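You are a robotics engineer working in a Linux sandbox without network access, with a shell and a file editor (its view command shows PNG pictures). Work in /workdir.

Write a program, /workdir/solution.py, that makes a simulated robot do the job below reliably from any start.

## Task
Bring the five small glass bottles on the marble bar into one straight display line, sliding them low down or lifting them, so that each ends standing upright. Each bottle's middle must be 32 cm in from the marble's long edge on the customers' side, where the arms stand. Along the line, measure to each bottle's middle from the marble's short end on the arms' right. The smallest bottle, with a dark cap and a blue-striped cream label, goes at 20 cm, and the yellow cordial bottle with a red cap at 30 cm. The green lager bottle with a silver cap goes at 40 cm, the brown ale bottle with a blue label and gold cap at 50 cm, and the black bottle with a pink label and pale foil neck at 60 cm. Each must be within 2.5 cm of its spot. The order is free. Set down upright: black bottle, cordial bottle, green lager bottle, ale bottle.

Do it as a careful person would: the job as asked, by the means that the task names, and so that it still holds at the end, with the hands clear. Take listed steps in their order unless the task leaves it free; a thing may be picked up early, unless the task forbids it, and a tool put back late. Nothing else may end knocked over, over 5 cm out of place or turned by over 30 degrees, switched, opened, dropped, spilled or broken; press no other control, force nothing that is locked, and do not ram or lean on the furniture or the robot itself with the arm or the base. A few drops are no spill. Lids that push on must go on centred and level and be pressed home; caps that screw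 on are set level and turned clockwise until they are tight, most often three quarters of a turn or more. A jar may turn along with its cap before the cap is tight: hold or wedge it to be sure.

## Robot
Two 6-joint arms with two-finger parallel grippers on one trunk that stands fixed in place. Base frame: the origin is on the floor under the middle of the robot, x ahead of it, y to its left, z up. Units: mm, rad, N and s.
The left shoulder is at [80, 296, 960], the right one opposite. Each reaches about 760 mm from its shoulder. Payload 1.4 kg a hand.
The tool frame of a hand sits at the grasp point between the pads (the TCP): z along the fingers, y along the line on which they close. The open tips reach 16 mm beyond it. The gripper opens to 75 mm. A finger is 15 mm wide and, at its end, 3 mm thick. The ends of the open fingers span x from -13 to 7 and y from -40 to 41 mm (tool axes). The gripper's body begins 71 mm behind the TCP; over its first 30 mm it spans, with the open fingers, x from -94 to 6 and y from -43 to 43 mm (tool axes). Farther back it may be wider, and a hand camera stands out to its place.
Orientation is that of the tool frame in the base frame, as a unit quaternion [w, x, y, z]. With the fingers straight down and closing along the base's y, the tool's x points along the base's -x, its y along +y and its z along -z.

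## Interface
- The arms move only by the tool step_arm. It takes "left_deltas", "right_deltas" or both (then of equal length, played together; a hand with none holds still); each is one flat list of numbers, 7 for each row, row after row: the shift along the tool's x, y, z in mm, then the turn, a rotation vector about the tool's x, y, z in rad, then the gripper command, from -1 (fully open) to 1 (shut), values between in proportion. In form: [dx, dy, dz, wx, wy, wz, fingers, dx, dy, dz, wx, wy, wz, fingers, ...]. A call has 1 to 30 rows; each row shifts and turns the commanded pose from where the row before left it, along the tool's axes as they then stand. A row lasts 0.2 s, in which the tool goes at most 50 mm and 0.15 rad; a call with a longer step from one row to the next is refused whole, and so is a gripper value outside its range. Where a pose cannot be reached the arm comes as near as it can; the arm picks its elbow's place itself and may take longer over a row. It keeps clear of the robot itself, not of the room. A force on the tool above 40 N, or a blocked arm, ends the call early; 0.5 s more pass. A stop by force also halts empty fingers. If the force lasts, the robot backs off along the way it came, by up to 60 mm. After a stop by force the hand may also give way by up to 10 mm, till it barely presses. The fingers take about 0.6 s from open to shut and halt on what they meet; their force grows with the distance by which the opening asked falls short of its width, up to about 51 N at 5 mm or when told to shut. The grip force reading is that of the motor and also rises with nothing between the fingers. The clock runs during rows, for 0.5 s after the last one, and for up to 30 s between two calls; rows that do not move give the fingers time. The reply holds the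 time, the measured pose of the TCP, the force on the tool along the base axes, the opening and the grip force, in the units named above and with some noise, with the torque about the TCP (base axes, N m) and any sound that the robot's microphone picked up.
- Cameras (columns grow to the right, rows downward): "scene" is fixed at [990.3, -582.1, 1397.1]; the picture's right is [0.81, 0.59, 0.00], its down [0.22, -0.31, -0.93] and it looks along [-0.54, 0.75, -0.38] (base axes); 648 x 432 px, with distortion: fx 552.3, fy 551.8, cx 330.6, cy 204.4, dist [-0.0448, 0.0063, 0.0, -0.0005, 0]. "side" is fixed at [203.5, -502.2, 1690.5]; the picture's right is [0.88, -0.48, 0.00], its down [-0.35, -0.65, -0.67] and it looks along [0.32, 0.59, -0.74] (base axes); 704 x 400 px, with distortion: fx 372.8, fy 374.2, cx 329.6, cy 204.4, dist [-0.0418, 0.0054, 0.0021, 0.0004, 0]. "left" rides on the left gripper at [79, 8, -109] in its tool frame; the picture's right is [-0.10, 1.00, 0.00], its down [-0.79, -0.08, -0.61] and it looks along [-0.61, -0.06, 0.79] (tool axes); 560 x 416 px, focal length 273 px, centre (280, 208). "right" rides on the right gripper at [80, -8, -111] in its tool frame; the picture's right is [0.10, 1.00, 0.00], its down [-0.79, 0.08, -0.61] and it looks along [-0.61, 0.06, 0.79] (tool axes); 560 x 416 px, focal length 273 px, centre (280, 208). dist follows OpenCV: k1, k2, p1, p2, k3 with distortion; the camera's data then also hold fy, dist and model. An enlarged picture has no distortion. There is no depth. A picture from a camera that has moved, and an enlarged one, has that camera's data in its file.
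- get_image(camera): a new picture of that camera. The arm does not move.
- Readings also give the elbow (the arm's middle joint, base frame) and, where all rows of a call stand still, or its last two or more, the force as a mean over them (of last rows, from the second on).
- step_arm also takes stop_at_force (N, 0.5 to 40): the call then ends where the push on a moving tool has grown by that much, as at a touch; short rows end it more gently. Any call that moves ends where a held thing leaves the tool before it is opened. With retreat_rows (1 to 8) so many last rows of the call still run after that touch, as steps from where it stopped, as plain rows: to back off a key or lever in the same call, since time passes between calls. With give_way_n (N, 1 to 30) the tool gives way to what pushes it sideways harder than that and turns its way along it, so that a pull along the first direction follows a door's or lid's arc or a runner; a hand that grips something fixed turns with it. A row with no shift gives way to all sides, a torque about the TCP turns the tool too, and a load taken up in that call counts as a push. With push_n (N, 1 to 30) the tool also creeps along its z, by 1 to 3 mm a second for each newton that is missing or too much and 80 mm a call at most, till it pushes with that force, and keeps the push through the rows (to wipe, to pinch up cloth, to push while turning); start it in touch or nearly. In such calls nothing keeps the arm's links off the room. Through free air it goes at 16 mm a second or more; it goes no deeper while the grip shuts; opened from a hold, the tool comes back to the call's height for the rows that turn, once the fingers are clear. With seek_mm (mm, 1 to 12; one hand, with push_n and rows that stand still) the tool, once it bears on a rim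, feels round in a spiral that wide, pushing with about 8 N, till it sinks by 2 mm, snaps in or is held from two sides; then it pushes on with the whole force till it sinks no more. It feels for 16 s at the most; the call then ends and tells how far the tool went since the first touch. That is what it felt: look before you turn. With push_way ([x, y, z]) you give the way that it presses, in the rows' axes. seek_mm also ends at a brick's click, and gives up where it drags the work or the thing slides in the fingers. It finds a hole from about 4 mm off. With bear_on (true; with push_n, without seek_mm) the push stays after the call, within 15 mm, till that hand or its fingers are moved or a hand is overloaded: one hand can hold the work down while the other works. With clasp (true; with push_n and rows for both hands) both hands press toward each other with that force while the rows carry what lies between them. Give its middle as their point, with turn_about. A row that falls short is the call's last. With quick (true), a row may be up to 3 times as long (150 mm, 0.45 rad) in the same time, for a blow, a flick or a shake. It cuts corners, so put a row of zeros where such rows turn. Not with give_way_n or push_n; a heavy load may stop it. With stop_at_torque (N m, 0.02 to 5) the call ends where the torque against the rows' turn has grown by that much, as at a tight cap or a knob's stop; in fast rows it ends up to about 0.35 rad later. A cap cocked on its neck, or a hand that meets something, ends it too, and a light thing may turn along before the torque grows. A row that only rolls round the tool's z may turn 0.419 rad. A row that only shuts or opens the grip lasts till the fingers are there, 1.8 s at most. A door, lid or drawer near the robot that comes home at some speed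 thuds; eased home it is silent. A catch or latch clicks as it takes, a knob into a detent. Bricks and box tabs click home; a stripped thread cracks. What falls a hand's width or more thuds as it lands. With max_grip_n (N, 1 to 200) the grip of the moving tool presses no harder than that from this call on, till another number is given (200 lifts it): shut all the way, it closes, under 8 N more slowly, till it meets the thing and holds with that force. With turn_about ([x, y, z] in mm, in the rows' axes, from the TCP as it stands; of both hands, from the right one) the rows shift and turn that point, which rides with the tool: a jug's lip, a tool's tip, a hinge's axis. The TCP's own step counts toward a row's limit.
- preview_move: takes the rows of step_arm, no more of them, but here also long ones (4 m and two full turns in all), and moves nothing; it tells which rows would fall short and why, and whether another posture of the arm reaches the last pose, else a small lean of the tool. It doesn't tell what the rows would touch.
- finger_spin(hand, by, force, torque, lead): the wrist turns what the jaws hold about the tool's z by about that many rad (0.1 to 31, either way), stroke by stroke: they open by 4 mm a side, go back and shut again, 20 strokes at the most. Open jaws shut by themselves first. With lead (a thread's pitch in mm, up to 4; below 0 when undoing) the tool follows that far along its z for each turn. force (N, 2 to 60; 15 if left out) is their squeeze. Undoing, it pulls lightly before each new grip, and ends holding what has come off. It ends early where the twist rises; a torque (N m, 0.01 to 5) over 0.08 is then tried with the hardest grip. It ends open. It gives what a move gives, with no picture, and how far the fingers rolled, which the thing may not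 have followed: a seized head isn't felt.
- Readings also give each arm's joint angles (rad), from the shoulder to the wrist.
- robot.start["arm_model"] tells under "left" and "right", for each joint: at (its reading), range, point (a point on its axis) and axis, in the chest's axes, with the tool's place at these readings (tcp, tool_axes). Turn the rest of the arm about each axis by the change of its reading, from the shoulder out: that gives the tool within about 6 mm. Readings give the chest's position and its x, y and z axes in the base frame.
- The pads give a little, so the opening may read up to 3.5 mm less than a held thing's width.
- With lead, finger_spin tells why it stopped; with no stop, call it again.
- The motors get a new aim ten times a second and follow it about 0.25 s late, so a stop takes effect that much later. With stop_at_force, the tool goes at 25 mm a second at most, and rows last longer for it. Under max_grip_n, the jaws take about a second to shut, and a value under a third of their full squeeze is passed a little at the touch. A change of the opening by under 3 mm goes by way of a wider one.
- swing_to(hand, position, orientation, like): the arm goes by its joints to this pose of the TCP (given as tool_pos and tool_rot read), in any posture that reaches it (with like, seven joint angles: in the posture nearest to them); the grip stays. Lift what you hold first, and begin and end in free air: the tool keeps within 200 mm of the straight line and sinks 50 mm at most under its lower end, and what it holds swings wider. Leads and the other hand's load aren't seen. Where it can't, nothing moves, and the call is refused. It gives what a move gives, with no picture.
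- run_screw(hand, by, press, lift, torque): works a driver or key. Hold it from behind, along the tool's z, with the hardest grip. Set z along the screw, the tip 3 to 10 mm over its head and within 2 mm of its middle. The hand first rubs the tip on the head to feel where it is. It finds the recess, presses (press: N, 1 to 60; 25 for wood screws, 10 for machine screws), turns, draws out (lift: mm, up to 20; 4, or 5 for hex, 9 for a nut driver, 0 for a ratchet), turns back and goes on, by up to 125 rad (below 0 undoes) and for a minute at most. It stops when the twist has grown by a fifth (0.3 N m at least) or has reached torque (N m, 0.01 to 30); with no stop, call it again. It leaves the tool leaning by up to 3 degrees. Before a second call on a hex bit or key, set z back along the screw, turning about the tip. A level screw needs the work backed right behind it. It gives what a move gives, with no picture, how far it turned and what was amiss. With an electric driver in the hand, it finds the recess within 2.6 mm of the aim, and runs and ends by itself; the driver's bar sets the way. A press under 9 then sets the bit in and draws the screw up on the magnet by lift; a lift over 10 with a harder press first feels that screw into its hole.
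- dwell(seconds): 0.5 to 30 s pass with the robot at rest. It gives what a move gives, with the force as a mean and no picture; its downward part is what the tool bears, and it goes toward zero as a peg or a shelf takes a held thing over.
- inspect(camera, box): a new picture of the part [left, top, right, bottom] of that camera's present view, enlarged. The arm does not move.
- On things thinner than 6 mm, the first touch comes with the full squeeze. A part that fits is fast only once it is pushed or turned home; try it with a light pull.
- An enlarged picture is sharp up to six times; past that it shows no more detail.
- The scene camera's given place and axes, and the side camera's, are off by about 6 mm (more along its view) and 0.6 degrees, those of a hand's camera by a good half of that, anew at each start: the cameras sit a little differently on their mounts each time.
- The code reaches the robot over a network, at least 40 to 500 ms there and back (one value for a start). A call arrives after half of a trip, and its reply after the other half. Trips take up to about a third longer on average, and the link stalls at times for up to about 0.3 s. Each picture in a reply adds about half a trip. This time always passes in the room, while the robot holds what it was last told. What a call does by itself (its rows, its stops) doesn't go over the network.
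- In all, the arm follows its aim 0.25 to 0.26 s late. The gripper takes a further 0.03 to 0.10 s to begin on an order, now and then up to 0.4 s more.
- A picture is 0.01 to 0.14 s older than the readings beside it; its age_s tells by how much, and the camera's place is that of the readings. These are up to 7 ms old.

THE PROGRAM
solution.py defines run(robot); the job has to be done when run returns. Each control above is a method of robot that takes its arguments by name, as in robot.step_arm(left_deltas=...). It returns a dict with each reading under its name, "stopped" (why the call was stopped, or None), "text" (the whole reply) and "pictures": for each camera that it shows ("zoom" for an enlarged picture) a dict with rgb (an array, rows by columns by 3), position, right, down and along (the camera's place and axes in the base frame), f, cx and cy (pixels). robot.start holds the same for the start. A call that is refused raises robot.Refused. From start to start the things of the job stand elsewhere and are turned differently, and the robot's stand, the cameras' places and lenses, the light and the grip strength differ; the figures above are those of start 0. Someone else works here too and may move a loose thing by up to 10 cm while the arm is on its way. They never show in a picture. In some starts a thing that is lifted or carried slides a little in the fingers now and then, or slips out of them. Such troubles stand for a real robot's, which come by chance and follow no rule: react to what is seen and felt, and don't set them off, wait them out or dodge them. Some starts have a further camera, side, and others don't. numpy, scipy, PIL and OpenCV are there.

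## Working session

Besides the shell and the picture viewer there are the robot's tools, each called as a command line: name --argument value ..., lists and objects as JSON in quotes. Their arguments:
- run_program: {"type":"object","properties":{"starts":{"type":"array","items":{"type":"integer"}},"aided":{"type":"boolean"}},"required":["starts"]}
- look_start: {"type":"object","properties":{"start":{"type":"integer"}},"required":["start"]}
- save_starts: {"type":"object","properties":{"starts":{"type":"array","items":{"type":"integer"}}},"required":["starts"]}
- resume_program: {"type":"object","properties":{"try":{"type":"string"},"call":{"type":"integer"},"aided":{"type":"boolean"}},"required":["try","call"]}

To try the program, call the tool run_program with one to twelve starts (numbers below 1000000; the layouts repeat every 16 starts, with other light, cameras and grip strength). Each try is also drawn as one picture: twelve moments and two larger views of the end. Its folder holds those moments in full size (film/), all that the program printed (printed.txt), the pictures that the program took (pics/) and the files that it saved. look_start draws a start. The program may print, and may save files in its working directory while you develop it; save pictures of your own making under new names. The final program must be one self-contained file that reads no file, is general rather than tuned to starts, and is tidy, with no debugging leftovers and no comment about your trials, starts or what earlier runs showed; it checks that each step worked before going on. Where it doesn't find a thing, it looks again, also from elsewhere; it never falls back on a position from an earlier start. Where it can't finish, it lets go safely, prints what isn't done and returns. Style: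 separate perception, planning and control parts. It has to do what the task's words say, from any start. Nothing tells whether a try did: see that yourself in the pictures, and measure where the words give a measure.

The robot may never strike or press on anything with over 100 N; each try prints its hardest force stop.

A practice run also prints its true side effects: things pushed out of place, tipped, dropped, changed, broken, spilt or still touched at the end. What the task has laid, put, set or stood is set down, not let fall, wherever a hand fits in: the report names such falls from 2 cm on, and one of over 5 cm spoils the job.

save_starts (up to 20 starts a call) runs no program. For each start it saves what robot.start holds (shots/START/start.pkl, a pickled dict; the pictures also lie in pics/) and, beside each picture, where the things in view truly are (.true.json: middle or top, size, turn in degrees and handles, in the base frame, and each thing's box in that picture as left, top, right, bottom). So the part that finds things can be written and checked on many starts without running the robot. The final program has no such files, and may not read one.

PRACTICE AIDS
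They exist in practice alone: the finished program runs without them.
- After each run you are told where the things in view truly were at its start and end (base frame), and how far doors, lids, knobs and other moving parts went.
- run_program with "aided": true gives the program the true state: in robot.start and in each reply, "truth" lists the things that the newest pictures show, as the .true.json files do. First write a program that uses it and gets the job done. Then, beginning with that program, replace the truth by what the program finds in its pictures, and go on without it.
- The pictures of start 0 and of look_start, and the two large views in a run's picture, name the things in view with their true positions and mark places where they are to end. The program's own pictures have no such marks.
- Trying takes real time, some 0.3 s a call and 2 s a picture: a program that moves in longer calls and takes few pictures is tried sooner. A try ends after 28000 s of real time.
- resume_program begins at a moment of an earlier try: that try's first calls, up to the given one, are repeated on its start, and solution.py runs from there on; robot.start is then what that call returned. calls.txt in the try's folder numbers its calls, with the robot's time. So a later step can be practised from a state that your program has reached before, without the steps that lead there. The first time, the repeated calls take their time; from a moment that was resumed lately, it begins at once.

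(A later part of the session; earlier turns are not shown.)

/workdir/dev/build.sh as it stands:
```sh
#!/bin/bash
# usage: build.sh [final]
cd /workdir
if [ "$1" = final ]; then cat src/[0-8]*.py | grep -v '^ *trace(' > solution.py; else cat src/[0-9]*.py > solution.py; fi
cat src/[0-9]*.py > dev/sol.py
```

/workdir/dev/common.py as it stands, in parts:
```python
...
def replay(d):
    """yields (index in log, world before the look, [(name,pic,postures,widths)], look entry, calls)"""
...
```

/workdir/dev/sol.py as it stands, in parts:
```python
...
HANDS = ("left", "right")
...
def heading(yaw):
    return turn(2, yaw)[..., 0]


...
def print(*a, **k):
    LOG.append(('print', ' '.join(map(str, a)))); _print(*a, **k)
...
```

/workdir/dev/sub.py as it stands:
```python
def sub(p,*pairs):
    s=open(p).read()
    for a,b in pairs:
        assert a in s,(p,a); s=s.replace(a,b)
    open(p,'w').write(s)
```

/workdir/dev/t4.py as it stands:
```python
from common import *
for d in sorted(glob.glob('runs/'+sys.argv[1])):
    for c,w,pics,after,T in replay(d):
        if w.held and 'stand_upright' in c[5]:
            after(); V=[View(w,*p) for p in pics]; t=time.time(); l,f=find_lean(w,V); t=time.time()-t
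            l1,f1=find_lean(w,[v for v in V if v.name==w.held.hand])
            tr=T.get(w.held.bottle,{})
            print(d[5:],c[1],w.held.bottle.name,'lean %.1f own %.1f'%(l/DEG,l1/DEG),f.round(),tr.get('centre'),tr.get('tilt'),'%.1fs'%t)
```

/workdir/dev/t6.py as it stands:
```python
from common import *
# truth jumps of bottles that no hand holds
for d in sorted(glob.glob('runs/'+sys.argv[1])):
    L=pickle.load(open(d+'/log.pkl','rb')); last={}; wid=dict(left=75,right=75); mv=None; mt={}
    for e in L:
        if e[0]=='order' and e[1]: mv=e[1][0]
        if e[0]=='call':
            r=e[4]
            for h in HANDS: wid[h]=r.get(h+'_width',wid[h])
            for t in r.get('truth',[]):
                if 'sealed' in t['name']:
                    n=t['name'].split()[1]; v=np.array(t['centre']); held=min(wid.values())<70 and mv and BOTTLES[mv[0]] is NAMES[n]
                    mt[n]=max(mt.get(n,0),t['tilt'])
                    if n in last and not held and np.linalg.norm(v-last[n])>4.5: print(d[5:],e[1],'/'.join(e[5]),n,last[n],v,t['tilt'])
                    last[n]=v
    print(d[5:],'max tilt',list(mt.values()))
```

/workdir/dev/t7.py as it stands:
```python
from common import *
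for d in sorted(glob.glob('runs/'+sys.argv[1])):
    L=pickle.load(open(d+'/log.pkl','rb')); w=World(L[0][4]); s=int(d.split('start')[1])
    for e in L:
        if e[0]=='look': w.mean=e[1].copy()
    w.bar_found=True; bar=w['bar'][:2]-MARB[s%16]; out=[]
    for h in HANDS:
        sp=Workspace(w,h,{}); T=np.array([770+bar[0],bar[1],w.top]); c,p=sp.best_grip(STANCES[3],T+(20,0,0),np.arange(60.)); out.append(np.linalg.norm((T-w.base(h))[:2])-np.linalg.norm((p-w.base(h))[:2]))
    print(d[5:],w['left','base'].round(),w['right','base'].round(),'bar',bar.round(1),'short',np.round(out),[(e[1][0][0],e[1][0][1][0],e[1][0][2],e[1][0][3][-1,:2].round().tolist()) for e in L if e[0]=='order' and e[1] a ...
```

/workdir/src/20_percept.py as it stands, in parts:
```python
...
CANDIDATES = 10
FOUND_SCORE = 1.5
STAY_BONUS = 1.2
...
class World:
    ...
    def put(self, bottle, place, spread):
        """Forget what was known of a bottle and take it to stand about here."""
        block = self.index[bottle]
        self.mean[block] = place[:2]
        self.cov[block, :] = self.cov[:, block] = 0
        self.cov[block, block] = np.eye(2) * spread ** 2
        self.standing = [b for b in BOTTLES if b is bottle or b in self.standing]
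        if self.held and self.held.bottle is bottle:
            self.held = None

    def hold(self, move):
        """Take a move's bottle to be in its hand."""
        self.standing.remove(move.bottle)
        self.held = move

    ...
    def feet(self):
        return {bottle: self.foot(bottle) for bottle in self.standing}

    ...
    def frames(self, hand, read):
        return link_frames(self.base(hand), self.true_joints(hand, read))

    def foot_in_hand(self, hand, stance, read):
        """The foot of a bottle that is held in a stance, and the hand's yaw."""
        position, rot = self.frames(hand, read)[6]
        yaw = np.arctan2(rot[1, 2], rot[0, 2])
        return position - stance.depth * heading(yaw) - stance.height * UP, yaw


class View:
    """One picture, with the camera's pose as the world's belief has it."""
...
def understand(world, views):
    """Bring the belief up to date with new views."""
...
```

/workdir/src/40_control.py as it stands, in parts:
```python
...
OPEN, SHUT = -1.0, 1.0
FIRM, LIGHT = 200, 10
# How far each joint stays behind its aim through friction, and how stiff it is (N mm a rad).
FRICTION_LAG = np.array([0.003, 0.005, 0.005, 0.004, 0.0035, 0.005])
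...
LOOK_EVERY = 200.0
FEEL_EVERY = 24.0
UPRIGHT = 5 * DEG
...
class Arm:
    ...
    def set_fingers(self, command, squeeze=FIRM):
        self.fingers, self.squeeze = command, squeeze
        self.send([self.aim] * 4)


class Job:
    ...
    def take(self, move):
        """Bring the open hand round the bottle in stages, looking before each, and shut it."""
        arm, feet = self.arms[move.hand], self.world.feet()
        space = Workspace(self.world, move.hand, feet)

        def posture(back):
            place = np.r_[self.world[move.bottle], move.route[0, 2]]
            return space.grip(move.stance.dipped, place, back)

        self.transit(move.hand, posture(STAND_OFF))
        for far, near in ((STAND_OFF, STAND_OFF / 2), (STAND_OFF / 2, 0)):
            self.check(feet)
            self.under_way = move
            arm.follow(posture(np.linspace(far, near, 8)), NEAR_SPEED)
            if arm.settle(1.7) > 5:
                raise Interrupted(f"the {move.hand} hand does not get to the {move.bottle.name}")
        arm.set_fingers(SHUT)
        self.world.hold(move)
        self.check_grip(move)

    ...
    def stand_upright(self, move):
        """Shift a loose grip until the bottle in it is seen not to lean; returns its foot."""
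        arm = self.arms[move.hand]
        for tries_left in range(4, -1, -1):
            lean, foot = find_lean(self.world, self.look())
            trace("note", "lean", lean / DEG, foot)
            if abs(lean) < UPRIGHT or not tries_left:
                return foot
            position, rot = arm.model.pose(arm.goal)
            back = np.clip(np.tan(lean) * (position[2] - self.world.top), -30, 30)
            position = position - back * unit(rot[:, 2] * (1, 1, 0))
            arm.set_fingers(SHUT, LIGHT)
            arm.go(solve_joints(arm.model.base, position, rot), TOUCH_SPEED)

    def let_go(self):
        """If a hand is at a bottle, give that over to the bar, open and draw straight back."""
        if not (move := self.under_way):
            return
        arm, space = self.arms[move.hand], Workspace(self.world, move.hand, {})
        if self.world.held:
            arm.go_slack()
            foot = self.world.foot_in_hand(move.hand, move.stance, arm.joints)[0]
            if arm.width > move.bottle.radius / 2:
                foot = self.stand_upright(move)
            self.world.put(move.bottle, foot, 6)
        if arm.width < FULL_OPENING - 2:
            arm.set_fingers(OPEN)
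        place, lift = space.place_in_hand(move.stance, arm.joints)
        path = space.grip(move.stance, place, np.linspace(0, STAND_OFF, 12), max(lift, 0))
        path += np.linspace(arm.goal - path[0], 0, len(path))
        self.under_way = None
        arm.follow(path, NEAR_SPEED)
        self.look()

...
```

```bash
cd /workdir; python dev/lg.py 020_start104 75 125 f | cut -c1-250; python - <<'E'
import pickle,glob
L=pickle.load(open('runs/020_start104/log.pkl','rb'))
for e in L:
    if e[0]=='call' and e[4].get('stopped'): print(e[1],e[4]['text'][:1200]); break
for d in sorted(glob.glob('runs/01[789]*')+glob.glob('runs/020*')):
    L=pickle.load(open(d+'/log.pkl','rb')); print(d[5:],max(e[4].get(h+'_finger_force',0) for e in L if e[0]=='call' for h in('left','right')),end='; ')
E
```

```text
    found [6.1 6.9 9.8 5.8 9. ] [0, 0, 0, 0, 0]
76 88 r withdraw/transit n8 [ 370 -249 1201] e [ 2.  -1.2 -2.7] [ 0.   0.1 -0.3] aim [-1  3  2] 0.2 F [-1  0 -4] w 75.0 0  
    found [ 7.4  9.4 11.7  7.7  9.1] [0, 0, 0, 0, 0]
81 91 r withdraw/transit n8 [ 223 -228 1181] e [-0.1 -0.  -0.1] [-0.5 -0.5 -0.1] aim [-2  1  2] 0.1 F [-1 -1 -3] w 75.0 0  
    found [ 8.6 10.5 12.3  7.7 11. ] [0, 0, 0, 0, 0]
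86 96 l withdraw/go n1 [ 216  215 1181] e [-2.1 -1.2 -0.7] [-0.  -0.   0.2] aim [0 1 0] 0.2 F [0 1 0] w 75.0 0  
87 98 r take/transit n7 [ 354 -195 1126] e [-2.3 -0.5  3.3] [-0.5 -0.4 -0.1] aim [ 1  0 -2] 0.0 F [0 1 2] w 75.0 0  
    found [ 8.3 10.2 12.1  7.6 11.4] [0, 0, 0, 0, 0]
92 101 r take/transit n7 [ 410 -205 1060] e [-2.3  0.9  2.6] [-0.6 -0.2  0. ] aim [ 1 -2 -1] -0.3 F [1 1 3] w 75.0 0  
    found [ 7.7  9.4 11.6  7.7  9.3] [0, 0, 0, 0, 0]
97 104 r take n6 [ 445 -194 1060] e [-1.  -0.6 -5.5] [-0.1  0.9  0.2] aim [3 1 5] -0.9 F [-3 -1 -2] w 75.0 0  
98 105 r take/settle n2 [ 445 -194 1060] e [ 0.6  0.7 -0.9] [ 0.1 -0.1  0. ] aim [1 0 8] -1.0 F [2 0 0] w 75.0 0  
    found [ 7.2  8.3 10.9  7.4  9. ] [0, 0, 0, 0, 0]
103 108 r take n6 [ 479 -181 1061] e [-0.3  1.  -2.3] [0.  0.3 0.1] aim [3 0 6] -0.8 F [-5 -1 -2] w 75.0 0  
      T 104 cordial (7050.0, -175450.0, -59893.0, 0)
104 110 r take/set_fingers n4 [ 479 -181 1061] e [-0.3 -0.1 -1.6] [ 0.2  0.2 -0.4] aim [3 2 5] -0.7 F [0 0 0] w 0.0 43 stopped in row 3 (right hand): the held thing left the tool; the commanded pose is now the measured one ['heard: crash']
    Setback: stopped in row 3 (right hand): the held thing left the tool; the commanded pose is now the measured one.
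105 111 r let_go/set_fingers n4 [ 479 -181 1059] e [0.  0.1 0. ] [ 0. -0.  0.] aim [0 0 0] 0.0 F [0 0 0] w 75.0 0  
106 114 r let_go n10 [ 407 -205 1060] e [0.5 0.3 1.8] [-0.2 -0.2  0. ] aim [-2 -1 -2] 0.3 F [5 0 3] w 75.0 0  
    found [ 7.5  2.3 11.3  7.5  9.1] [0, 0, 0, 0, 0]
111 118 l withdraw/go n1 [ 216  215 1181] e [-2.2 -1.1 -0.7] [-0.  -0.   0.2] aim [0 1 0] 0.2 F [0 0 0] w 75.0 0  
112 119 r take/transit n1 [ 408 -205 1060] e [ 1.2  0.5 -3.2] [-0.1  0.3 -0.2] aim [ 0 -1  2] 0.1 F [-2  1 -3] w 75.0 0  
    found [ 7.9  2.6 11.5  7.5  9.1] [0, 0, 0, 0, 0]
117 122 r take n6 [ 443 -194 1061] e [-1.  -0.5 -4.7] [-0.2  0.7 -0.1] aim [3 1 5] -0.7 F [-3  0 -2] w 75.0 0  
118 123 r take/settle n2 [ 443 -194 1061] e [0.7 0.3 0.4] [ 0.  -0.2 -0.1] aim [1 1 5] -0.6 F [-4 -2 -1] w 75.0 0  
    found [ 7.2  2.6 10.2  7.5  9. ] [0, 0, 0, 0, 0]
123 127 r take n6 [ 477 -181 1061] e [-0.6  0.8 -1.3] [-0.1  0.   0.1] aim [3 0 4] -0.5 F [-4  0 -1] w 75.0 0  
124 129 r take/set_fingers n4 [ 477 -181 1061] e [ 0.2  0.8 -0.4] [-0.1 -0.1  0.1] aim [3 1 3] -0.3 F [-3 -1  0] w 0.0 43  
    Setback: the cordial bottle is not firmly in the right hand.
125 131 r let_go/go_slack n9 [ 477 -181 1061] e [ 0.2  0.8 -0.8] [-0.1  0.   0.2] aim [0 0 0] -0.2 F [-1  0  0] w 0.0 43  
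104 t: 109.6
left_tool_pos: [213.6, 214.8, 1180.5]
left_tool_rot: [0.347, 0.229, 0.905, -0.088]
left_wrist_force: [1.3, 0.2, 0.6]
left_mean force: [0.26, 0.31, 0.06]
left_moment: [0.04, 0.02, 0.05]
left_width: 75.0
left_finger_force: 0.1
left_joint angles: [0.513, -0.51, 0.0, 1.417, 1.501, 1.581, 0.014]
left_elbow: [-34.9, 353.1, 1190.9]
right_tool_pos: [478.9, -181.3, 1059.3]
right_tool_rot: [0.637, -0.107, 0.757, 0.093]
right_wrist_force: [-0.3, -0.4, -0.5]
right_mean force: [-2.78, -1.39, -0.84]
right_moment: [0.02, -0.02, 0.02]
right_width: 0.0
right_finger_force: 43.4
right_joint angles: [0.271, -0.209, 0.0, 2.321, -0.37, 1.557, 0.002]
right_elbow: [26.1, -309.0, 1217.9]
right joints allow a turn about the tool's z of: [1.92, -1.92]
chest position: [-0.0, 0.1, 959.8]
chest axes: [[1.0, 0.0, 0.0], [0.0, 1.0, 0.0], [0.0, 0.0, 1.0]]
heard: crash
stopped in row 3 (right hand): the held thing left the tool; the commanded pose is now the measured one
017_start1 60.5; 017_start4 59.7; 017_start7 55.6; 017_start9 50.9; 018_start0 51.7; 018_start12 58.6; 018_start14 55.6; 018_start2 54.7; 018_start3 51.8; 018_start5 52.8; 018_start7 55.8; 018_start8 56.9; 019_start10 56.0; 019_start11 53.7; 019_start13 58.7; 019_start15 56.7; 019_start3 51.6; 019_start5 52.6; 019_start6 53.8; 019_start7 55.6; 019_start8 56.6; 020_start100 59.6; 020_start101 52.7; 020_start102 53.5; 020_start103 55.7; 020_start104 56.4; 020_start105 50.7; 020_start110 55.6; 020_start112 52.3; 020_start113 60.8; 020_start114 54.5; 020_start37 52.9; 020_start42 55.8; 
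```

```bash
cd /workdir && cat > solution.py <<'E'
def run(robot):
    def go(cmds, n):
        return robot.step_arm(right_deltas=[x for c in cmds for x in (0,0,0,0,0,0,c)], max_grip_n=n)
    for k in range(30):
        r = go([1]*4, 200); print(r['right_width'], r['right_finger_force'], end='; ')
        if 'crash' in r['text']: print('BROKE', k); return
        go([-1]*3, 200)
E
```

```text
(no output)
```

resume_program --try "020_start104" --call 103

```text
start 104: the program ran to its end; ended at 110 s after 1 calls; force stops 0; side effects: bottle cordial broken; spilled 197 ml or g; something was spilt; picture: runs/021_start104/film.png
truly, at the start (base frame, mm): sealed dash bottle middle [342.0, -231.0, 1030.0], turned -13.0 degrees; marble bar serving end top [650.0, 350.0, 945.0], turned -90.0 degrees; sealed cordial bottle middle [482.0, -184.0, 1053.0], turned -58.0 degrees; sealed beer bottle middle [593.0, -77.0, 1059.0], turned -7.0 degrees; sealed ale bottle middle [601.0, 132.0, 1059.0], turned -165.0 degrees; sealed sparkling wine bottle middle [414.0, 162.0, 1070.0], turned 12.0 degrees
truly, at the end (base frame, mm): sealed dash bottle middle [618.0, -350.0, 1030.0], turned -29.0 degrees; marble bar serving end top [650.0, 350.0, 945.0], turned -90.0 degrees; sealed cordial bottle middle [7050.0, -175450.0, -59893.0], turned -58.0 degrees; sealed beer bottle middle [593.0, -77.0, 1059.0], turned -7.0 degrees; sealed ale bottle middle [601.0, 132.0, 1059.0], turned -165.0 degrees; sealed sparkling wine bottle middle [414.0, 162.0, 1070.0], turned 12.0 degrees
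0.0 43.0; BROKE 0
```

```bash
cd /workdir && cat > solution.py <<'E'
import numpy as np
def run(robot):
    def go(cmds, n):
        return robot.step_arm(right_deltas=[float(x) for c in cmds for x in (0,0,0,0,0,0,c)], max_grip_n=n)
    ramp = list(1 - np.arange(71, 44, -3.5) / 37.5) + [1, 1]
    t = robot.start['t']
    for name, cmds, n, times in (('ramp', ramp, 30, 6), ('ramp', ramp, 200, 6), ('step', [1]*3, 30, 6), ('step', [1]*3, 45, 6), ('step', [1]*3, 200, 25)):
        for k in range(times):
            r = go(cmds, n)
            if k < 2: print(name, n, r['right_width'], r['right_finger_force'], round(r['t'] - t, 1), end='; ')
            if 'crash' in r['text']: print('BROKE', name, n, k); return
            t = go([-1]*3, 200)['t']
E
```

```text
(no output)
```

resume_program --try "020_start104" --call 103

```text
start 104: the program ran to its end; ended at 265 s after 98 calls; force stops 0; side effects: none; picture: runs/022_start104/film.png
truly, at the start (base frame, mm): sealed dash bottle middle [342.0, -231.0, 1030.0], turned -13.0 degrees; marble bar serving end top [650.0, 350.0, 945.0], turned -90.0 degrees; sealed cordial bottle middle [482.0, -184.0, 1053.0], turned -58.0 degrees; sealed beer bottle middle [593.0, -77.0, 1059.0], turned -7.0 degrees; sealed ale bottle middle [601.0, 132.0, 1059.0], turned -165.0 degrees; sealed sparkling wine bottle middle [414.0, 162.0, 1070.0], turned 12.0 degrees
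truly, at the end (base frame, mm): sealed dash bottle middle [618.0, -350.0, 1030.0], turned -29.0 degrees; marble bar serving end top [650.0, 350.0, 945.0], turned -90.0 degrees; sealed cordial bottle middle [481.0, -183.0, 1053.0], turned -58.0 degrees; sealed beer bottle middle [593.0, -77.0, 1059.0], turned -7.0 degrees; sealed ale bottle middle [601.0, 132.0, 1059.0], turned -165.0 degrees; sealed sparkling wine bottle middle [414.0, 162.0, 1070.0], turned 12.0 degrees
ramp 30 53.9 27.8 2.8; ramp 30 53.9 27.9 2.8; ramp 200 53.9 55.1 2.6; ramp 200 53.9 56.0 3.1; step 30 53.9 28.5 2.1; step 30 53.9 27.9 2.0; step 45 53.9 45.6 1.7; step 45 53.9 45.2 1.8; step 200 53.7 56.1 1.4; step 200 53.7 56.6 1.4;
```

```bash
cd /workdir && cat > solution.py <<'E'
def run(robot):
    def go(cmds, n):
        return robot.step_arm(right_deltas=[float(x) for c in cmds for x in (0,0,0,0,0,0,c)], max_grip_n=n)
    for k in range(2):
        for c, n in ((1, 7), (1, 7), (1, 35), (1, 7), (-1, 35)):
            r = go([c]*4, n); print(c, n, r['right_width'], r['right_finger_force'], r['t'], end='; ')
E
python - <<'E'
import pickle,glob,numpy as np
for d in sorted(glob.glob('runs/019*')+glob.glob('runs/020*')):
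    L=pickle.load(open(d+'/log.pkl','rb')); F=[e for e in L if e[0]=='found']
    S=np.concatenate([np.array(e[1])-1.2*(np.array(e[2])==0) for e in F[1:]])
    print(d[5:],'side' in L[0][4]['pictures'],np.round(F[0][1],1),np.percentile(S,[0,1,5,50]).round(1),sum(np.count_nonzero(e[2]) for e in F[1:]))
E
```

```text
019_start10 True [11.3 17.7 15.4 11.9 10.5] [3.9 3.9 4.5 7.3] 0
019_start11 True [10.5 17.9 13.9 10.5 14. ] [1.5 2.9 3.8 6.6] 0
019_start13 True [12.5 16.5 15.4 14.1 14.9] [3.3 3.5 4.6 7.6] 0
019_start15 True [10.3 13.6 15.5  9.6 12.1] [2.  2.6 3.2 7.1] 0
019_start3 True [ 9.9 15.3 15.9 11.8 10.4] [3.1 3.6 4.8 6.9] 0
019_start5 True [12.2 15.9 15.5  9.8 15. ] [2.3 2.6 3.7 6.6] 0
019_start6 True [12.6 12.5 13.6 13.8 11.2] [1.1 1.4 2.7 6.9] 0
019_start7 True [13.3 15.4 14.7  8.5 13.3] [2.7 3.  4.3 7.1] 0
019_start8 True [11.8 15.3 14.1 11.2 16. ] [3.  3.1 3.2 6.8] 0
020_start100 True [11.1 15.9  8.8 11.9 14.7] [2.6 4.2 4.5 6.4] 1
020_start101 True [11.6 15.8 16.2 10.4 14.4] [3.2 3.3 3.9 7.3] 0
020_start102 True [12.  13.3 13.1 13.4 11.9] [2.2 2.7 3.1 7. ] 0
020_start103 True [ 9.  10.9 13.   6.7  8.1] [1.3 1.5 2.4 6. ] 1
020_start104 True [12.  15.3 14.5 11.3 16.1] [1.  1.1 1.3 6.7] 0
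020_start105 True [14.4 16.6 15.3 13.6 14.7] [3.2 3.6 4.7 7.6] 0
020_start110 True [13.  17.  13.1  8.1  6.4] [1.6 2.1 3.  6.9] 0
020_start112 True [10.  15.4 12.6 11.6 10.7] [2.3 2.7 3.9 6.5] 1
020_start113 True [ 9.6 16.8  9.6 11.7  7.7] [1.2 1.6 2.7 6.3] 0
020_start114 True [13.6 16.3 15.8 11.7  7.9] [2.2 3.1 3.6 7. ] 0
020_start37 True [11.8 16.  15.9 10.9 15.3] [2.6 3.1 3.5 7.1] 0
020_start42 True [12.8 18.3 15.3 13.2 11.8] [2.7 3.1 4.  7.2] 2
```

resume_program --try "020_start104" --call 103

```text
start 104: the program ran to its end; ended at 125 s after 10 calls; force stops 0; side effects: none; picture: runs/023_start104/film.png
truly, at the start (base frame, mm): sealed dash bottle middle [342.0, -231.0, 1030.0], turned -13.0 degrees; marble bar serving end top [650.0, 350.0, 945.0], turned -90.0 degrees; sealed cordial bottle middle [482.0, -184.0, 1053.0], turned -58.0 degrees; sealed beer bottle middle [593.0, -77.0, 1059.0], turned -7.0 degrees; sealed ale bottle middle [601.0, 132.0, 1059.0], turned -165.0 degrees; sealed sparkling wine bottle middle [414.0, 162.0, 1070.0], turned 12.0 degrees
truly, at the end (base frame, mm): sealed dash bottle middle [618.0, -350.0, 1030.0], turned -29.0 degrees; marble bar serving end top [650.0, 350.0, 945.0], turned -90.0 degrees; sealed cordial bottle middle [482.0, -184.0, 1053.0], turned -58.0 degrees; sealed beer bottle middle [593.0, -77.0, 1059.0], turned -7.0 degrees; sealed ale bottle middle [601.0, 132.0, 1059.0], turned -165.0 degrees; sealed sparkling wine bottle middle [414.0, 162.0, 1070.0], turned 12.0 degrees
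1 7 53.9 6.1 111.1; 1 7 53.9 6.2 112.4; 1 35 53.9 32.2 113.8; 1 7 53.9 6.7 115.2; -1 35 75.0 0.0 116.7; 1 7 53.9 5.7 119.5; 1 7 53.9 5.8 120.9; 1 35 53.9 33.2 122.2; 1 7 53.9 7.0 123.6; -1 35 75.0 0.1 125.2;
```

```bash
cd /workdir && python dev/t6.py '020_*' | grep -v 'set_fingers'; for s in 103 112 114 42; do echo == $s; python dev/lg.py 020_start$s 0 2000 | grep -B2 -A6 'Setback' | grep -v 'Setback\|let_go n' | cut -c1-130; done; python dev/t4.py '020_*' | awk '{l=$6; if (l>=4.5||l<=-4.5) print}'; cat runs/020_*/calls.txt | wc -l; for s in 100 101 102 37; do python dev/lg.py 020_start$s 0 2000 | grep -c carry/settle; done
```

```text
020_start100 max tilt [2, 2, 2, 2, 2]
020_start101 max tilt [2, 2, 1, 2, 2]
020_start102 max tilt [2, 3, 2, 3, 2]
020_start103 max tilt [3, 2, 1, 3, 1]
020_start104 max tilt [3, 0, 0, 0, 0]
020_start105 max tilt [3, 2, 2, 3, 2]
020_start110 max tilt [3, 2, 1, 2, 2]
020_start112 max tilt [3, 2, 3, 2, 2]
020_start113 max tilt [2, 2, 3, 2, 1]
020_start114 max tilt [2, 2, 2, 3, 2]
020_start37 max tilt [3, 3, 2, 3, 2]
020_start42 max tilt [3, 2, 3, 2, 1]
== 103
      T 238 ale (705.0, 209.0, 1060.0, 3)
238 255 l carry n4 [ 706  204 1055] e [ 1.3  2.1 21.4] [ 0.1 -3.8  1.1] aim [ 3 -3 31] -5.0 F [2 0 0] w 57.1 54  
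      T 239 ale (704.0, 209.0, 1060.0, 3)
239 257 l let_go/go_slack n9 [ 706  204 1055] e [ 0.9  3.8 19.5] [ 0.2 -3.6  1.3] aim [ 0 -2  2] -0.2 F [-7  1  0] w 57.1 55  
    lean 1.5 [713.6  200.26 945.  ]
      T 244 ale (702.0, 214.0, 1059.0, 0)
244 261 l let_go/set_fingers n4 [ 708  206 1077] e [-0.8  1.1 -1.5] [0.  0.1 0.2] aim [ 1 -1  2] -0.1 F [-2  0 -1] w 75.0 0  
== 112
      T 48 dash (659.0, -135.0, 1031.0, 2)
48 69 r carry n4 [ 666 -139 1053] e [ 2.6  3.1 32. ] [ 0.3 -5.3  0.8] aim [ 0 -5 14] -1.7 F [0 0 1] w 32.0 51  
      T 49 dash (658.0, -135.0, 1031.0, 2)
49 71 r let_go/go_slack n9 [ 666 -139 1053] e [ 2.   4.  31.3] [ 0.4 -5.1  0.9] aim [ 1 -1  1] -0.2 F [-1 -1  0] w 32.0 51  
    lean 0.0 [ 664.42 -139.73  944.09]
      T 54 dash (657.0, -133.0, 1030.0, 0)
54 76 r let_go/set_fingers n4 [ 668 -135 1085] e [-0.7  0.9 -0.6] [0.1 0.1 0.2] aim [ 1 -1  1] -0.1 F [-3  0  0] w 74.6 0  
== 114
      T 45 sparkling (578.0, 239.0, 1070.0, 0)
45 60 l carry n4 [ 605  241 1041] e [ 9.  -0.7 64.5] [  0.5 -10.7  -0.3] aim [3 4 2] -0.9 F [-4 -1  0] w 37.4 53  
46 63 l let_go/go_slack n9 [ 605  241 1041] e [ 8.7 -1.3 64.4] [  0.6 -10.6  -0.4] aim [0 1 0] -0.0 F [0 0 0] w 37.4 54  
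    lean 0.0 [579.96 243.28 944.98]
      T 51 sparkling (577.0, 238.0, 1070.0, 0)
51 67 l let_go/set_fingers n4 [ 614  239 1105] e [-0.2 -0.7 -0.1] [ 0.1  0.  -0.2] aim [0 1 0] -0.0 F [0 1 0] w 74.5 0  
57 73 r withdraw/go n1 [ 216 -215 1181] e [-2.1  0.4 -0.7] [0.  0.1 0.2] aim [ 0 -1  0] 0.1 F [ 0  0 -1] w 74.9 0  
--
      T 78 sparkling (584.0, 240.0, 1070.0, 0)
78 93 l carry n4 [ 610  241 1041] e [ 9.4  0.3 62.9] [  0.1 -10.   -0.2] aim [4 2 4] -1.2 F [0 0 4] w 37.8 54  
79 96 l let_go/go_slack n9 [ 610  241 1041] e [ 9.4 -0.6 62.7] [  0.1 -10.1  -0.5] aim [0 1 0] 0.1 F [ 3 -1  2] w 37.8 54  
    lean 1.5 [583.69 244.7  945.76]
      T 84 sparkling (583.0, 240.0, 1070.0, 0)
84 100 l let_go/set_fingers n4 [ 619  241 1104] e [-0.  -0.9 -0.3] [ 0.1 -0.1 -0.3] aim [0 1 0] 0.1 F [1 0 1] w 74.9 0  
90 106 r withdraw/go n1 [ 216 -215 1181] e [-2.2  0.3 -0.7] [-0.   0.1  0. ] aim [0 0 0] 0.1 F [-1  0  0] w 74.9 0  
--
      T 375 dash (566.0, -203.0, 1030.0, 0)
375 395 r carry n4 [ 590 -198 1050] e [ 2.9 -1.1 29.9] [-0.1 -4.7  0.1] aim [6 0 3] -0.9 F [-5 -1  0] w 29.2 54  
376 397 r let_go/go_slack n9 [ 590 -198 1050] e [ 2.8 -0.8 30. ] [ 0.  -4.6  0.1] aim [0 0 0] -0.2 F [2 0 0] w 29.2 54  
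    lean 0.0 [ 568.75 -200.28  945.25]
381 401 r let_go/set_fingers n4 [ 593 -198 1080] e [-0.2  0.2 -0. ] [0.1 0.2 0.1] aim [0 0 0] -0.2 F [ 1  0 -1] w 74.9 0  
387 406 l withdraw/go n1 [ 222  226 1181] e [-2.9 -1.7  3. ] [-0.  -0.6 -0.6] aim [ 1  1 -1] 0.2 F [ 1  0 -1] w 74.9 0  
388 408 r take/transit n4 [ 495 -217 1041] e [0.6 2.2 0.6] [ 0.3 -0.1 -0. ] aim [-2 -1  2] -0.4 F [ 1 -1 -1] w 74.9 0  
== 42
      T 48 dash (692.0, -111.0, 1030.0, 1)
48 59 r carry n4 [ 708 -116 1042] e [ 1.7  3.9 46.4] [ 0.8 -6.2  1. ] aim [ 1 -5  1] -0.6 F [4 0 1] w 30.2 55  
      T 49 dash (691.0, -110.0, 1030.0, 1)
49 61 r let_go/go_slack n9 [ 708 -116 1042] e [ 1.3  5.2 46.7] [ 1.  -6.1  1.2] aim [ 0 -1  0] -0.1 F [-1  1  0] w 30.2 55  
    lean -1.5 [ 707.39 -113.85  944.4 ]
      T 54 dash (690.0, -109.0, 1030.0, 0)
54 65 r let_go/set_fingers n4 [ 709 -112 1088] e [-0.2  0.9  0.4] [0.2 0.1 0.2] aim [ 0 -1  0] -0.1 F [-5  0 -2] w 75.0 0  
--
      T 91 dash (696.0, -129.0, 1031.0, 3)
91 100 r carry n4 [ 713 -133 1041] e [ 2.9  1.8 35.9] [ 0.3 -4.9  0.7] aim [ 0 -4 14] -2.3 F [1 1 0] w 31.8 55  
      T 92 dash (695.0, -129.0, 1031.0, 2)
92 102 r let_go/go_slack n9 [ 713 -133 1041] e [ 2.8  2.9 35.4] [ 0.3 -4.8  1.1] aim [ 0 -1  1] -0.1 F [-4  0  0] w 31.7 55  
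    lean -1.5 [ 710.29 -130.22  944.39]
      T 97 dash (694.0, -125.0, 1030.0, 0)
97 106 r let_go/set_fingers n4 [ 715 -131 1077] e [-0.   0.9 -0.3] [0.  0.1 0.3] aim [ 0 -1  0] -0.1 F [-1  1 -1] w 74.8 0  
4273
0
2
2
3
```

```bash
cd /workdir && python - <<'E'
import sys; sys.path.insert(0,'dev')
from sub import sub
sub('src/40_control.py',("FIRM, LIGHT = 200, 10\n","# Squeezes in N; the light one also makes the jaws meet the glass slowly.\nFIRM, LIGHT = 36, 7\n"),
("        arm.set_fingers(SHUT)\n        self.world.hold(move)\n","        arm.set_fingers(SHUT, LIGHT)\n        arm.set_fingers(SHUT)\n        self.world.hold(move)\n"),
("FEEL_EVERY = 24.0","FEEL_EVERY = 20.0"),
("""            foot = self.world.foot_in_hand(move.hand, move.stance, arm.joints)[0]
            if arm.width > move.bottle.radius / 2:
                foot = self.stand_upright(move)
            self.world.put(move.bottle, foot, 6)
""","""            if arm.width > move.bottle.radius / 2:
                self.world.put(move.bottle, self.stand_upright(move), 6)
            self.world.held = None
"""))
sub('src/20_percept.py',("FOUND_SCORE = 1.5","FOUND_SCORE = 2.2"),("""        if self.held and self.held.bottle is bottle:
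            self.held = None
""",""))
E
dev/build.sh; cat > dev/t10.py <<'E'
from common import *
import copy
rng=np.random.default_rng(1); noside=len(sys.argv)>2; E=[]
for d in sorted(glob.glob('runs/'+sys.argv[1])):
    if d.endswith('104'): continue
    for c,w,pics,after,T in replay(d):
        if not w.bar_found or w.held or 'take' not in c[5] or rng.random()>.55: continue
        w2=copy.copy(w); w2.mean=w.mean.copy(); w2.cov=w.cov.copy(); after(); ref=w.feet()
        tcp=[w.frames(h,pics[0][2][h])[6][0] for h in HANDS]
        b=min(ref,key=lambda b:min(np.linalg.norm((ref[b]-p)[:2]) for p in tcp)); r=rng.choice([8,12,16,22,30,50,75,100])
        w2[b][:]+=heading(rng.uniform(0,6.28))[:2]*r
        understand(w2,[View(w2,*p) for p in pics if not(noside and p[0]=='side')]); now=w2.feet()
        err=[np.linalg.norm(now[x]-ref[x]) if x in now else 999 for x in [b]+[x for x in ref if x is not b]]; E.append((r,err[0],max(err[1:])))
        if max(err)>5: print(d[5:],c[1],'/'.join(c[5][:2]),b.name,r,np.round(err),flush=True)
E=np.array(E)
for r in np.unique(E[:,0]): e=E[E[:,0]==r]; print(r,len(e),np.median(e[:,1]).round(1),e[:,1:].max(0))
E
(timeout 570 python dev/t10.py '020_*' > /tmp/a.txt 2>&1 & timeout 570 python dev/t10.py '020_*' n > /tmp/b.txt 2>&1; wait; cat /tmp/a.txt; echo NOSIDE; cat /tmp/b.txt)
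```

```text
8.0 15 0.3 [1.14 0.53]
12.0 17 0.2 [0.51 0.51]
16.0 11 0.1 [0.48 0.39]
22.0 16 0.2 [0.6  0.48]
30.0 13 0.3 [0.4  0.41]
50.0 14 0.2 [0.51 0.5 ]
75.0 18 0.2 [1.53 0.95]
100.0 14 0.3 [0.63 0.47]
NOSIDE
020_start103 333 take/check black bottle 8 [6. 0. 0. 0. 0.]
020_start113 213 take/check lager bottle 12 [999.   0.   0.   0.   0.]
020_start114 68 take/check black bottle 22 [999.   0.   0.   0.   0.]
020_start114 101 take/check black bottle 22 [999.   0.   0.   0.   0.]
8.0 15 1.1 [6.08 1.4 ]
12.0 17 0.4 [999.     0.75]
16.0 11 0.5 [1.14 1.34]
22.0 16 0.4 [999.     1.11]
30.0 13 0.4 [2.26 1.08]
50.0 14 0.3 [0.73 1.16]
75.0 18 0.5 [1.73 1.45]
100.0 14 0.3 [0.88 1.11]
```

```bash
cd /workdir && dev/build.sh && cat >> solution.py <<'E'
_run2 = run
def run(robot):
    robot.start['pictures'].pop('side', None)
    _run2(robot)
E
```

```text
(no output)
```

run_program --starts '[104,114,42,103,110,113,116,123,125,127]' --aided true

```text
start 104: the program ran to its end; ended at 335 s after 308 calls; force stops 0; side effects: none; picture: runs/024_start104/film.png
truly, at the start (base frame, mm): sealed dash bottle middle [342.0, -231.0, 1030.0], turned -13.0 degrees; marble bar serving end top [650.0, 350.0, 945.0], turned -90.0 degrees; sealed cordial bottle middle [482.0, -184.0, 1053.0], turned -58.0 degrees; sealed beer bottle middle [593.0, -77.0, 1059.0], turned -7.0 degrees; sealed ale bottle middle [601.0, 132.0, 1059.0], turned -165.0 degrees; sealed sparkling wine bottle middle [414.0, 162.0, 1070.0], turned 12.0 degrees
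truly, at the end (base frame, mm): sealed dash bottle middle [621.0, -350.0, 1030.0], turned -29.0 degrees; marble bar serving end top [650.0, 350.0, 945.0], turned -90.0 degrees; sealed cordial bottle middle [619.0, -246.0, 1053.0], turned -81.0 degrees; sealed beer bottle middle [623.0, -146.0, 1059.0], turned -22.0 degrees; sealed ale bottle middle [622.0, -43.0, 1059.0], turned 148.0 degrees; sealed sparkling wine bottle middle [619.0, 51.0, 1070.0], turned -27.0 degrees
Done: all bottles stand in line, at most 7 mm off.

start 114: the program ran to its end; ended at 360 s after 308 calls; force stops 0; side effects: none; picture: runs/024_start114/film.png
truly, at the start (base frame, mm): sealed dash bottle middle [567.0, -202.0, 1030.0], turned 106.0 degrees; marble bar serving end top [750.0, 550.0, 945.0], turned -90.0 degrees; sealed cordial bottle middle [602.0, -121.0, 1053.0], turned -162.0 degrees; sealed beer bottle middle [635.0, 19.0, 1059.0], turned 103.0 degrees; sealed ale bottle middle [445.0, 102.0, 1059.0], turned 68.0 degrees; sealed sparkling wine bottle middle [527.0, 236.0, 1070.0], turned 59.0 degrees
truly, at the end (base frame, mm): sealed dash bottle middle [723.0, -152.0, 1030.0], turned 106.0 degrees; marble bar serving end top [750.0, 550.0, 945.0], turned -90.0 degrees; sealed cordial bottle middle [717.0, -50.0, 1053.0], turned -118.0 degrees; sealed beer bottle middle [710.0, 50.0, 1059.0], turned 131.0 degrees; sealed ale bottle middle [718.0, 147.0, 1059.0], turned 94.0 degrees; sealed sparkling wine bottle middle [716.0, 246.0, 1070.0], turned 63.0 degrees
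Done: all bottles stand in line, at most 8 mm off.

start 42: the program ran to its end; ended at 349 s after 307 calls; force stops 0; side effects: none; picture: runs/024_start42/film.png
truly, at the start (base frame, mm): sealed dash bottle middle [686.0, -97.0, 1030.0], turned 72.0 degrees; marble bar serving end top [750.0, 500.0, 945.0], turned -90.0 degrees; sealed cordial bottle middle [549.0, -53.0, 1053.0], turned 17.0 degrees; sealed beer bottle middle [662.0, 129.0, 1059.0], turned 9.0 degrees; sealed ale bottle middle [448.0, 157.0, 1059.0], turned 81.0 degrees; sealed sparkling wine bottle middle [570.0, 353.0, 1070.0], turned -52.0 degrees
truly, at the end (base frame, mm): sealed dash bottle middle [719.0, -200.0, 1030.0], turned 32.0 degrees; marble bar serving end top [750.0, 500.0, 945.0], turned -90.0 degrees; sealed cordial bottle middle [717.0, -103.0, 1053.0], turned -15.0 degrees; sealed beer bottle middle [720.0, -2.0, 1059.0], turned -23.0 degrees; sealed ale bottle middle [717.0, 97.0, 1059.0], turned 101.0 degrees; sealed sparkling wine bottle middle [721.0, 206.0, 1070.0], turned -66.0 degrees
Done: all bottles stand in line, at most 6 mm off.

start 103: the program ran to its end; ended at 371 s after 314 calls; force stops 0; side effects: none; picture: runs/024_start103/film.png
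truly, at the start (base frame, mm): sealed dash bottle middle [577.0, -156.0, 1030.0], turned -26.0 degrees; marble bar serving end top [800.0, 500.0, 945.0], turned -90.0 degrees; sealed cordial bottle middle [663.0, 25.0, 1053.0], turned 39.0 degrees; sealed beer bottle middle [505.0, 124.0, 1059.0], turned -13.0 degrees; sealed ale bottle middle [693.0, 231.0, 1059.0], turned -177.0 degrees; sealed sparkling wine bottle middle [544.0, 295.0, 1070.0], turned 130.0 degrees
truly, at the end (base frame, mm): sealed dash bottle middle [770.0, -199.0, 1030.0], turned -34.0 degrees; marble bar serving end top [800.0, 500.0, 945.0], turned -90.0 degrees; sealed cordial bottle middle [765.0, -96.0, 1053.0], turned 16.0 degrees; sealed beer bottle middle [750.0, 6.0, 1059.0], turned -7.0 degrees; sealed ale bottle middle [765.0, 105.0, 1059.0], turned 128.0 degrees; sealed sparkling wine bottle middle [765.0, 203.0, 1070.0], turned 122.0 degrees
Done: all bottles stand in line, at most 20 mm off.

start 110: the program ran to its end; ended at 401 s after 325 calls; force stops 0; side effects: none; picture: runs/024_start110/film.png
truly, at the start (base frame, mm): sealed dash bottle middle [589.0, 186.0, 1030.0], turned -161.0 degrees; marble bar serving end top [800.0, 700.0, 945.0], turned -90.0 degrees; sealed cordial bottle middle [539.0, 372.0, 1053.0], turned -35.0 degrees; sealed beer bottle middle [727.0, 423.0, 1059.0], turned 22.0 degrees; sealed ale bottle middle [509.0, 497.0, 1059.0], turned 141.0 degrees; sealed sparkling wine bottle middle [665.0, 556.0, 1070.0], turned 50.0 degrees
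truly, at the end (base frame, mm): sealed dash bottle middle [756.0, 4.0, 1030.0], turned -177.0 degrees; marble bar serving end top [800.0, 700.0, 945.0], turned -90.0 degrees; sealed cordial bottle middle [770.0, 102.0, 1053.0], turned -59.0 degrees; sealed beer bottle middle [763.0, 197.0, 1059.0], turned 14.0 degrees; sealed ale bottle middle [765.0, 297.0, 1059.0], turned 118.0 degrees; sealed sparkling wine bottle middle [761.0, 398.0, 1070.0], turned 22.0 degrees
Done: all bottles stand in line, at most 12 mm off.

start 113: the program ran to its end; ended at 376 s after 308 calls; force stops 0; side effects: none; picture: runs/024_start113/film.png
truly, at the start (base frame, mm): sealed dash bottle middle [597.0, -168.0, 1030.0], turned 132.0 degrees; marble bar serving end top [750.0, 550.0, 945.0], turned -90.0 degrees; sealed cordial bottle middle [449.0, -55.0, 1053.0], turned 96.0 degrees; sealed beer bottle middle [571.0, 106.0, 1059.0], turned 85.0 degrees; sealed ale bottle middle [487.0, 133.0, 1059.0], turned 2.0 degrees; sealed sparkling wine bottle middle [547.0, 228.0, 1070.0], turned 145.0 degrees
truly, at the end (base frame, mm): sealed dash bottle middle [722.0, -146.0, 1030.0], turned 128.0 degrees; marble bar serving end top [750.0, 550.0, 945.0], turned -90.0 degrees; sealed cordial bottle middle [718.0, -47.0, 1053.0], turned 61.0 degrees; sealed beer bottle middle [713.0, 44.0, 1059.0], turned 23.0 degrees; sealed ale bottle middle [717.0, 151.0, 1059.0], turned 21.0 degrees; sealed sparkling wine bottle middle [720.0, 252.0, 1070.0], turned 173.0 degrees
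Done: all bottles stand in line, at most 8 mm off.

start 116: the program ran to its end; ended at 444 s after 320 calls; force stops 0; side effects: none; picture: runs/024_start116/film.png
truly, at the start (base frame, mm): sealed dash bottle middle [640.0, -181.0, 1030.0], turned -90.0 degrees; marble bar serving end top [800.0, 700.0, 945.0], turned -90.0 degrees; sealed cordial bottle middle [597.0, -58.0, 1053.0], turned -167.0 degrees; sealed beer bottle middle [683.0, -4.0, 1059.0], turned -168.0 degrees; sealed ale bottle middle [540.0, 59.0, 1059.0], turned 9.0 degrees; sealed sparkling wine bottle middle [531.0, 226.0, 1070.0], turned -114.0 degrees
truly, at the end (base frame, mm): sealed dash bottle middle [763.0, -10.0, 1030.0], turned -84.0 degrees; marble bar serving end top [800.0, 700.0, 945.0], turned -90.0 degrees; sealed cordial bottle middle [770.0, 102.0, 1053.0], turned -179.0 degrees; sealed beer bottle middle [766.0, 201.0, 1059.0], turned -140.0 degrees; sealed ale bottle middle [767.0, 294.0, 1059.0], turned 41.0 degrees; sealed sparkling wine bottle middle [769.0, 392.0, 1070.0], turned -95.0 degrees
Done: all bottles stand in line, at most 11 mm off.

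start 123: the program ran to its end; ended at 439 s after 313 calls; force stops 0; side effects: none; picture: runs/024_start123/film.png
truly, at the start (base frame, mm): sealed dash bottle middle [589.0, -224.0, 1030.0], turned 100.0 degrees; marble bar serving end top [750.0, 450.0, 945.0], turned -90.0 degrees; sealed cordial bottle middle [494.0, -191.0, 1053.0], turned -8.0 degrees; sealed beer bottle middle [465.0, -23.0, 1059.0], turned 68.0 degrees; sealed ale bottle middle [587.0, 50.0, 1059.0], turned -172.0 degrees; sealed sparkling wine bottle middle [615.0, 215.0, 1070.0], turned -92.0 degrees
truly, at the end (base frame, mm): sealed dash bottle middle [719.0, -249.0, 1030.0], turned 44.0 degrees; marble bar serving end top [750.0, 450.0, 945.0], turned -90.0 degrees; sealed cordial bottle middle [718.0, -150.0, 1053.0], turned -16.0 degrees; sealed beer bottle middle [716.0, -46.0, 1059.0], turned 45.0 degrees; sealed ale bottle middle [720.0, 49.0, 1059.0], turned -133.0 degrees; sealed sparkling wine bottle middle [719.0, 152.0, 1070.0], turned -103.0 degrees
Done: all bottles stand in line, at most 5 mm off.

start 125: the program ran to its end; ended at 437 s after 283 calls; force stops 0; side effects: none; picture: runs/024_start125/film.png
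truly, at the start (base frame, mm): sealed dash bottle middle [441.0, -350.0, 1030.0], turned -150.0 degrees; marble bar serving end top [650.0, 350.0, 945.0], turned -90.0 degrees; sealed cordial bottle middle [542.0, -191.0, 1053.0], turned -121.0 degrees; sealed beer bottle middle [592.0, -74.0, 1059.0], turned -20.0 degrees; sealed ale bottle middle [585.0, 19.0, 1059.0], turned 118.0 degrees; sealed sparkling wine bottle middle [629.0, 152.0, 1070.0], turned -18.0 degrees
truly, at the end (base frame, mm): sealed dash bottle middle [621.0, -352.0, 1030.0], turned -137.0 degrees; marble bar serving end top [650.0, 350.0, 945.0], turned -90.0 degrees; sealed cordial bottle middle [621.0, -250.0, 1053.0], turned -145.0 degrees; sealed beer bottle middle [623.0, -148.0, 1059.0], turned -80.0 degrees; sealed ale bottle middle [618.0, -47.0, 1059.0], turned 94.0 degrees; sealed sparkling wine bottle middle [622.0, 53.0, 1070.0], turned -62.0 degrees
Done: all bottles stand in line, at most 4 mm off.

start 127: the program ran to its end; ended at 349 s after 301 calls; force stops 0; side effects: none; picture: runs/024_start127/film.png
truly, at the start (base frame, mm): sealed dash bottle middle [569.0, -119.0, 1030.0], turned -79.0 degrees; marble bar serving end top [750.0, 550.0, 945.0], turned -90.0 degrees; sealed cordial bottle middle [462.0, 3.0, 1053.0], turned 17.0 degrees; sealed beer bottle middle [623.0, 99.0, 1059.0], turned 80.0 degrees; sealed ale bottle middle [626.0, 278.0, 1059.0], turned 3.0 degrees; sealed sparkling wine bottle middle [547.0, 383.0, 1070.0], turned 61.0 degrees
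truly, at the end (base frame, mm): sealed dash bottle middle [722.0, -145.0, 1030.0], turned -87.0 degrees; marble bar serving end top [750.0, 550.0, 945.0], turned -90.0 degrees; sealed cordial bottle middle [716.0, -43.0, 1053.0], turned -18.0 degrees; sealed beer bottle middle [720.0, 53.0, 1059.0], turned 81.0 degrees; sealed ale bottle middle [721.0, 155.0, 1059.0], turned -32.0 degrees; sealed sparkling wine bottle middle [716.0, 253.0, 1070.0], turned -3.0 degrees
Done: all bottles stand in line, at most 6 mm off.
```

```bash
cd /workdir; tail -5 solution.py; python dev/t6.py '024_*' | cut -c1-140; python dev/t7.py '024_start1[01]*'; python dev/lg.py 024_start103 0 2000 | grep -B12 -A3 'lean.* \[ *75' | cut -c1-140; python dev/t4.py '024_*' | awk '{l=$6; if (l>=4.5||l<=-4.5) print}'
```

```text
    finally: pickle.dump(LOG, open('log.pkl', 'wb'))
_run2 = run
def run(robot):
    robot.start['pictures'].pop('side', None)
    _run2(robot)
024_start103 max tilt [2, 1, 1, 1, 1]
024_start104 max tilt [3, 1, 1, 2, 2]
024_start110 max tilt [2, 2, 2, 2, 2]
024_start113 50 let_go/set_fingers/send dash [ 718. -148. 1031.] [ 722. -146. 1030.] 0
024_start113 max tilt [3, 2, 1, 2, 2]
024_start114 max tilt [3, 2, 3, 2, 1]
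024_start116 max tilt [1, 2, 2, 1, 1]
024_start123 max tilt [3, 2, 1, 2, 1]
024_start125 161 let_go/set_fingers/send beer [ 618. -148. 1060.] [ 623. -148. 1059.] 0
024_start125 max tilt [2, 2, 3, 1, 1]
024_start127 max tilt [3, 1, 1, 1, 1]
024_start42 max tilt [3, 3, 2, 1, 0]
024_start103 [ 6. -0.  0.] [-1.  1.  1.] bar [ 5.  -3.7] short [8. 9.] [(2, 'l', 2, [762.0, 1.0])]
024_start104 [ 3. -2. -0.] [11.  3. -1.] bar [1.2 3.2] short [ 4. -2.] []
024_start110 [-10.   3.   3.] [ 6.  1. -4.] bar [-4.8 -0.1] short [12. -2.] [(0, 'r', 2, [762.0, -1.0])]
024_start113 [-6.  1. -1.] [12.  1. -2.] bar [ 2.  -1.7] short [15. -2.] []
024_start114 [-8. -4.  1.] [ 2.  1. -2.] bar [3.3 1.1] short [14.  8.] []
024_start116 [ 1. -0. -1.] [ 4. -1. -0.] bar [0.3 1. ] short [6. 5.] [(0, 'r', 2, [761.0, -2.0])]
      T 164 beer (738.0, 12.0, 1059.0, 0)
164 202 l carry n4 [ 739    9 1065] e [-1.9 -0.3 -0.9] [-0.1  0.5 -0.2] aim [ 2 -3 52] -8.2 F [-2  1 -3] w 57.3 33  
      T 165 beer (744.0, 9.0, 1059.0, 0)
165 204 l carry n4 [ 745    5 1065] e [-1.8 -0.4 -0.8] [-0.2  0.4 -0.1] aim [ 1 -3 52] -8.1 F [-11   0  -6] w 57.3 32  
      T 166 beer (747.0, 8.0, 1059.0, 0)
166 204 l carry n1 [ 747    4 1065] e [-1.6 -0.3 -0.4] [-0.   0.2 -0.1] aim [ 1 -3 51] -7.9 F [-2  1 -4] w 57.3 32  
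      T 167 beer (752.0, 6.0, 1059.0, 0)
167 206 l carry n5 [ 751    2 1065] e [-1.1 -0.6 -0.3] [-0.1  0.4 -0. ] aim [ 0 -2 51] -8.1 F [-5  0 -4] w 57.3 32  
      T 168 beer (751.0, 6.0, 1059.0, 0)
168 208 l carry/go n7 [ 752    3 1062] e [-1.9 -0.3  3.6] [-0.1  0.3 -0.2] aim [-1 -1 47] -7.0 F [14  0 -1] w 57.3 32  
      T 169 beer (750.0, 6.0, 1059.0, 0)
169 210 l let_go/go_slack n9 [ 752    3 1062] e [-2.4  1.5 -0. ] [-0.   0.7 -0. ] aim [ 0 -2  4] -0.4 F [-13  -1  -3] w 57.3 32  
    lean 0.0 [759.64   0.91 944.32]
173 214 l let_go/set_fingers n4 [ 750    4 1066] e [-0.7  0.7 -2.6] [0.1 0.4 0.2] aim [ 1 -1  3] -0.4 F [-1  0  0] w 75.0 0  
174 218 l let_go n18 [ 680   33 1062] e [ 0.5  1.  -2.8] [0.2 0.2 0. ] aim [-2 -2  9] -0.8 F [7 0 1] w 75.0 0  
178 222 l withdraw/transit n8 [ 555  110 1155] e [ 0.2 -0.2 -1.6] [ 0.2  0.4 -0.1] aim [-3  1  4] -0.5 F [7 0 1] w 75.0 0  
```

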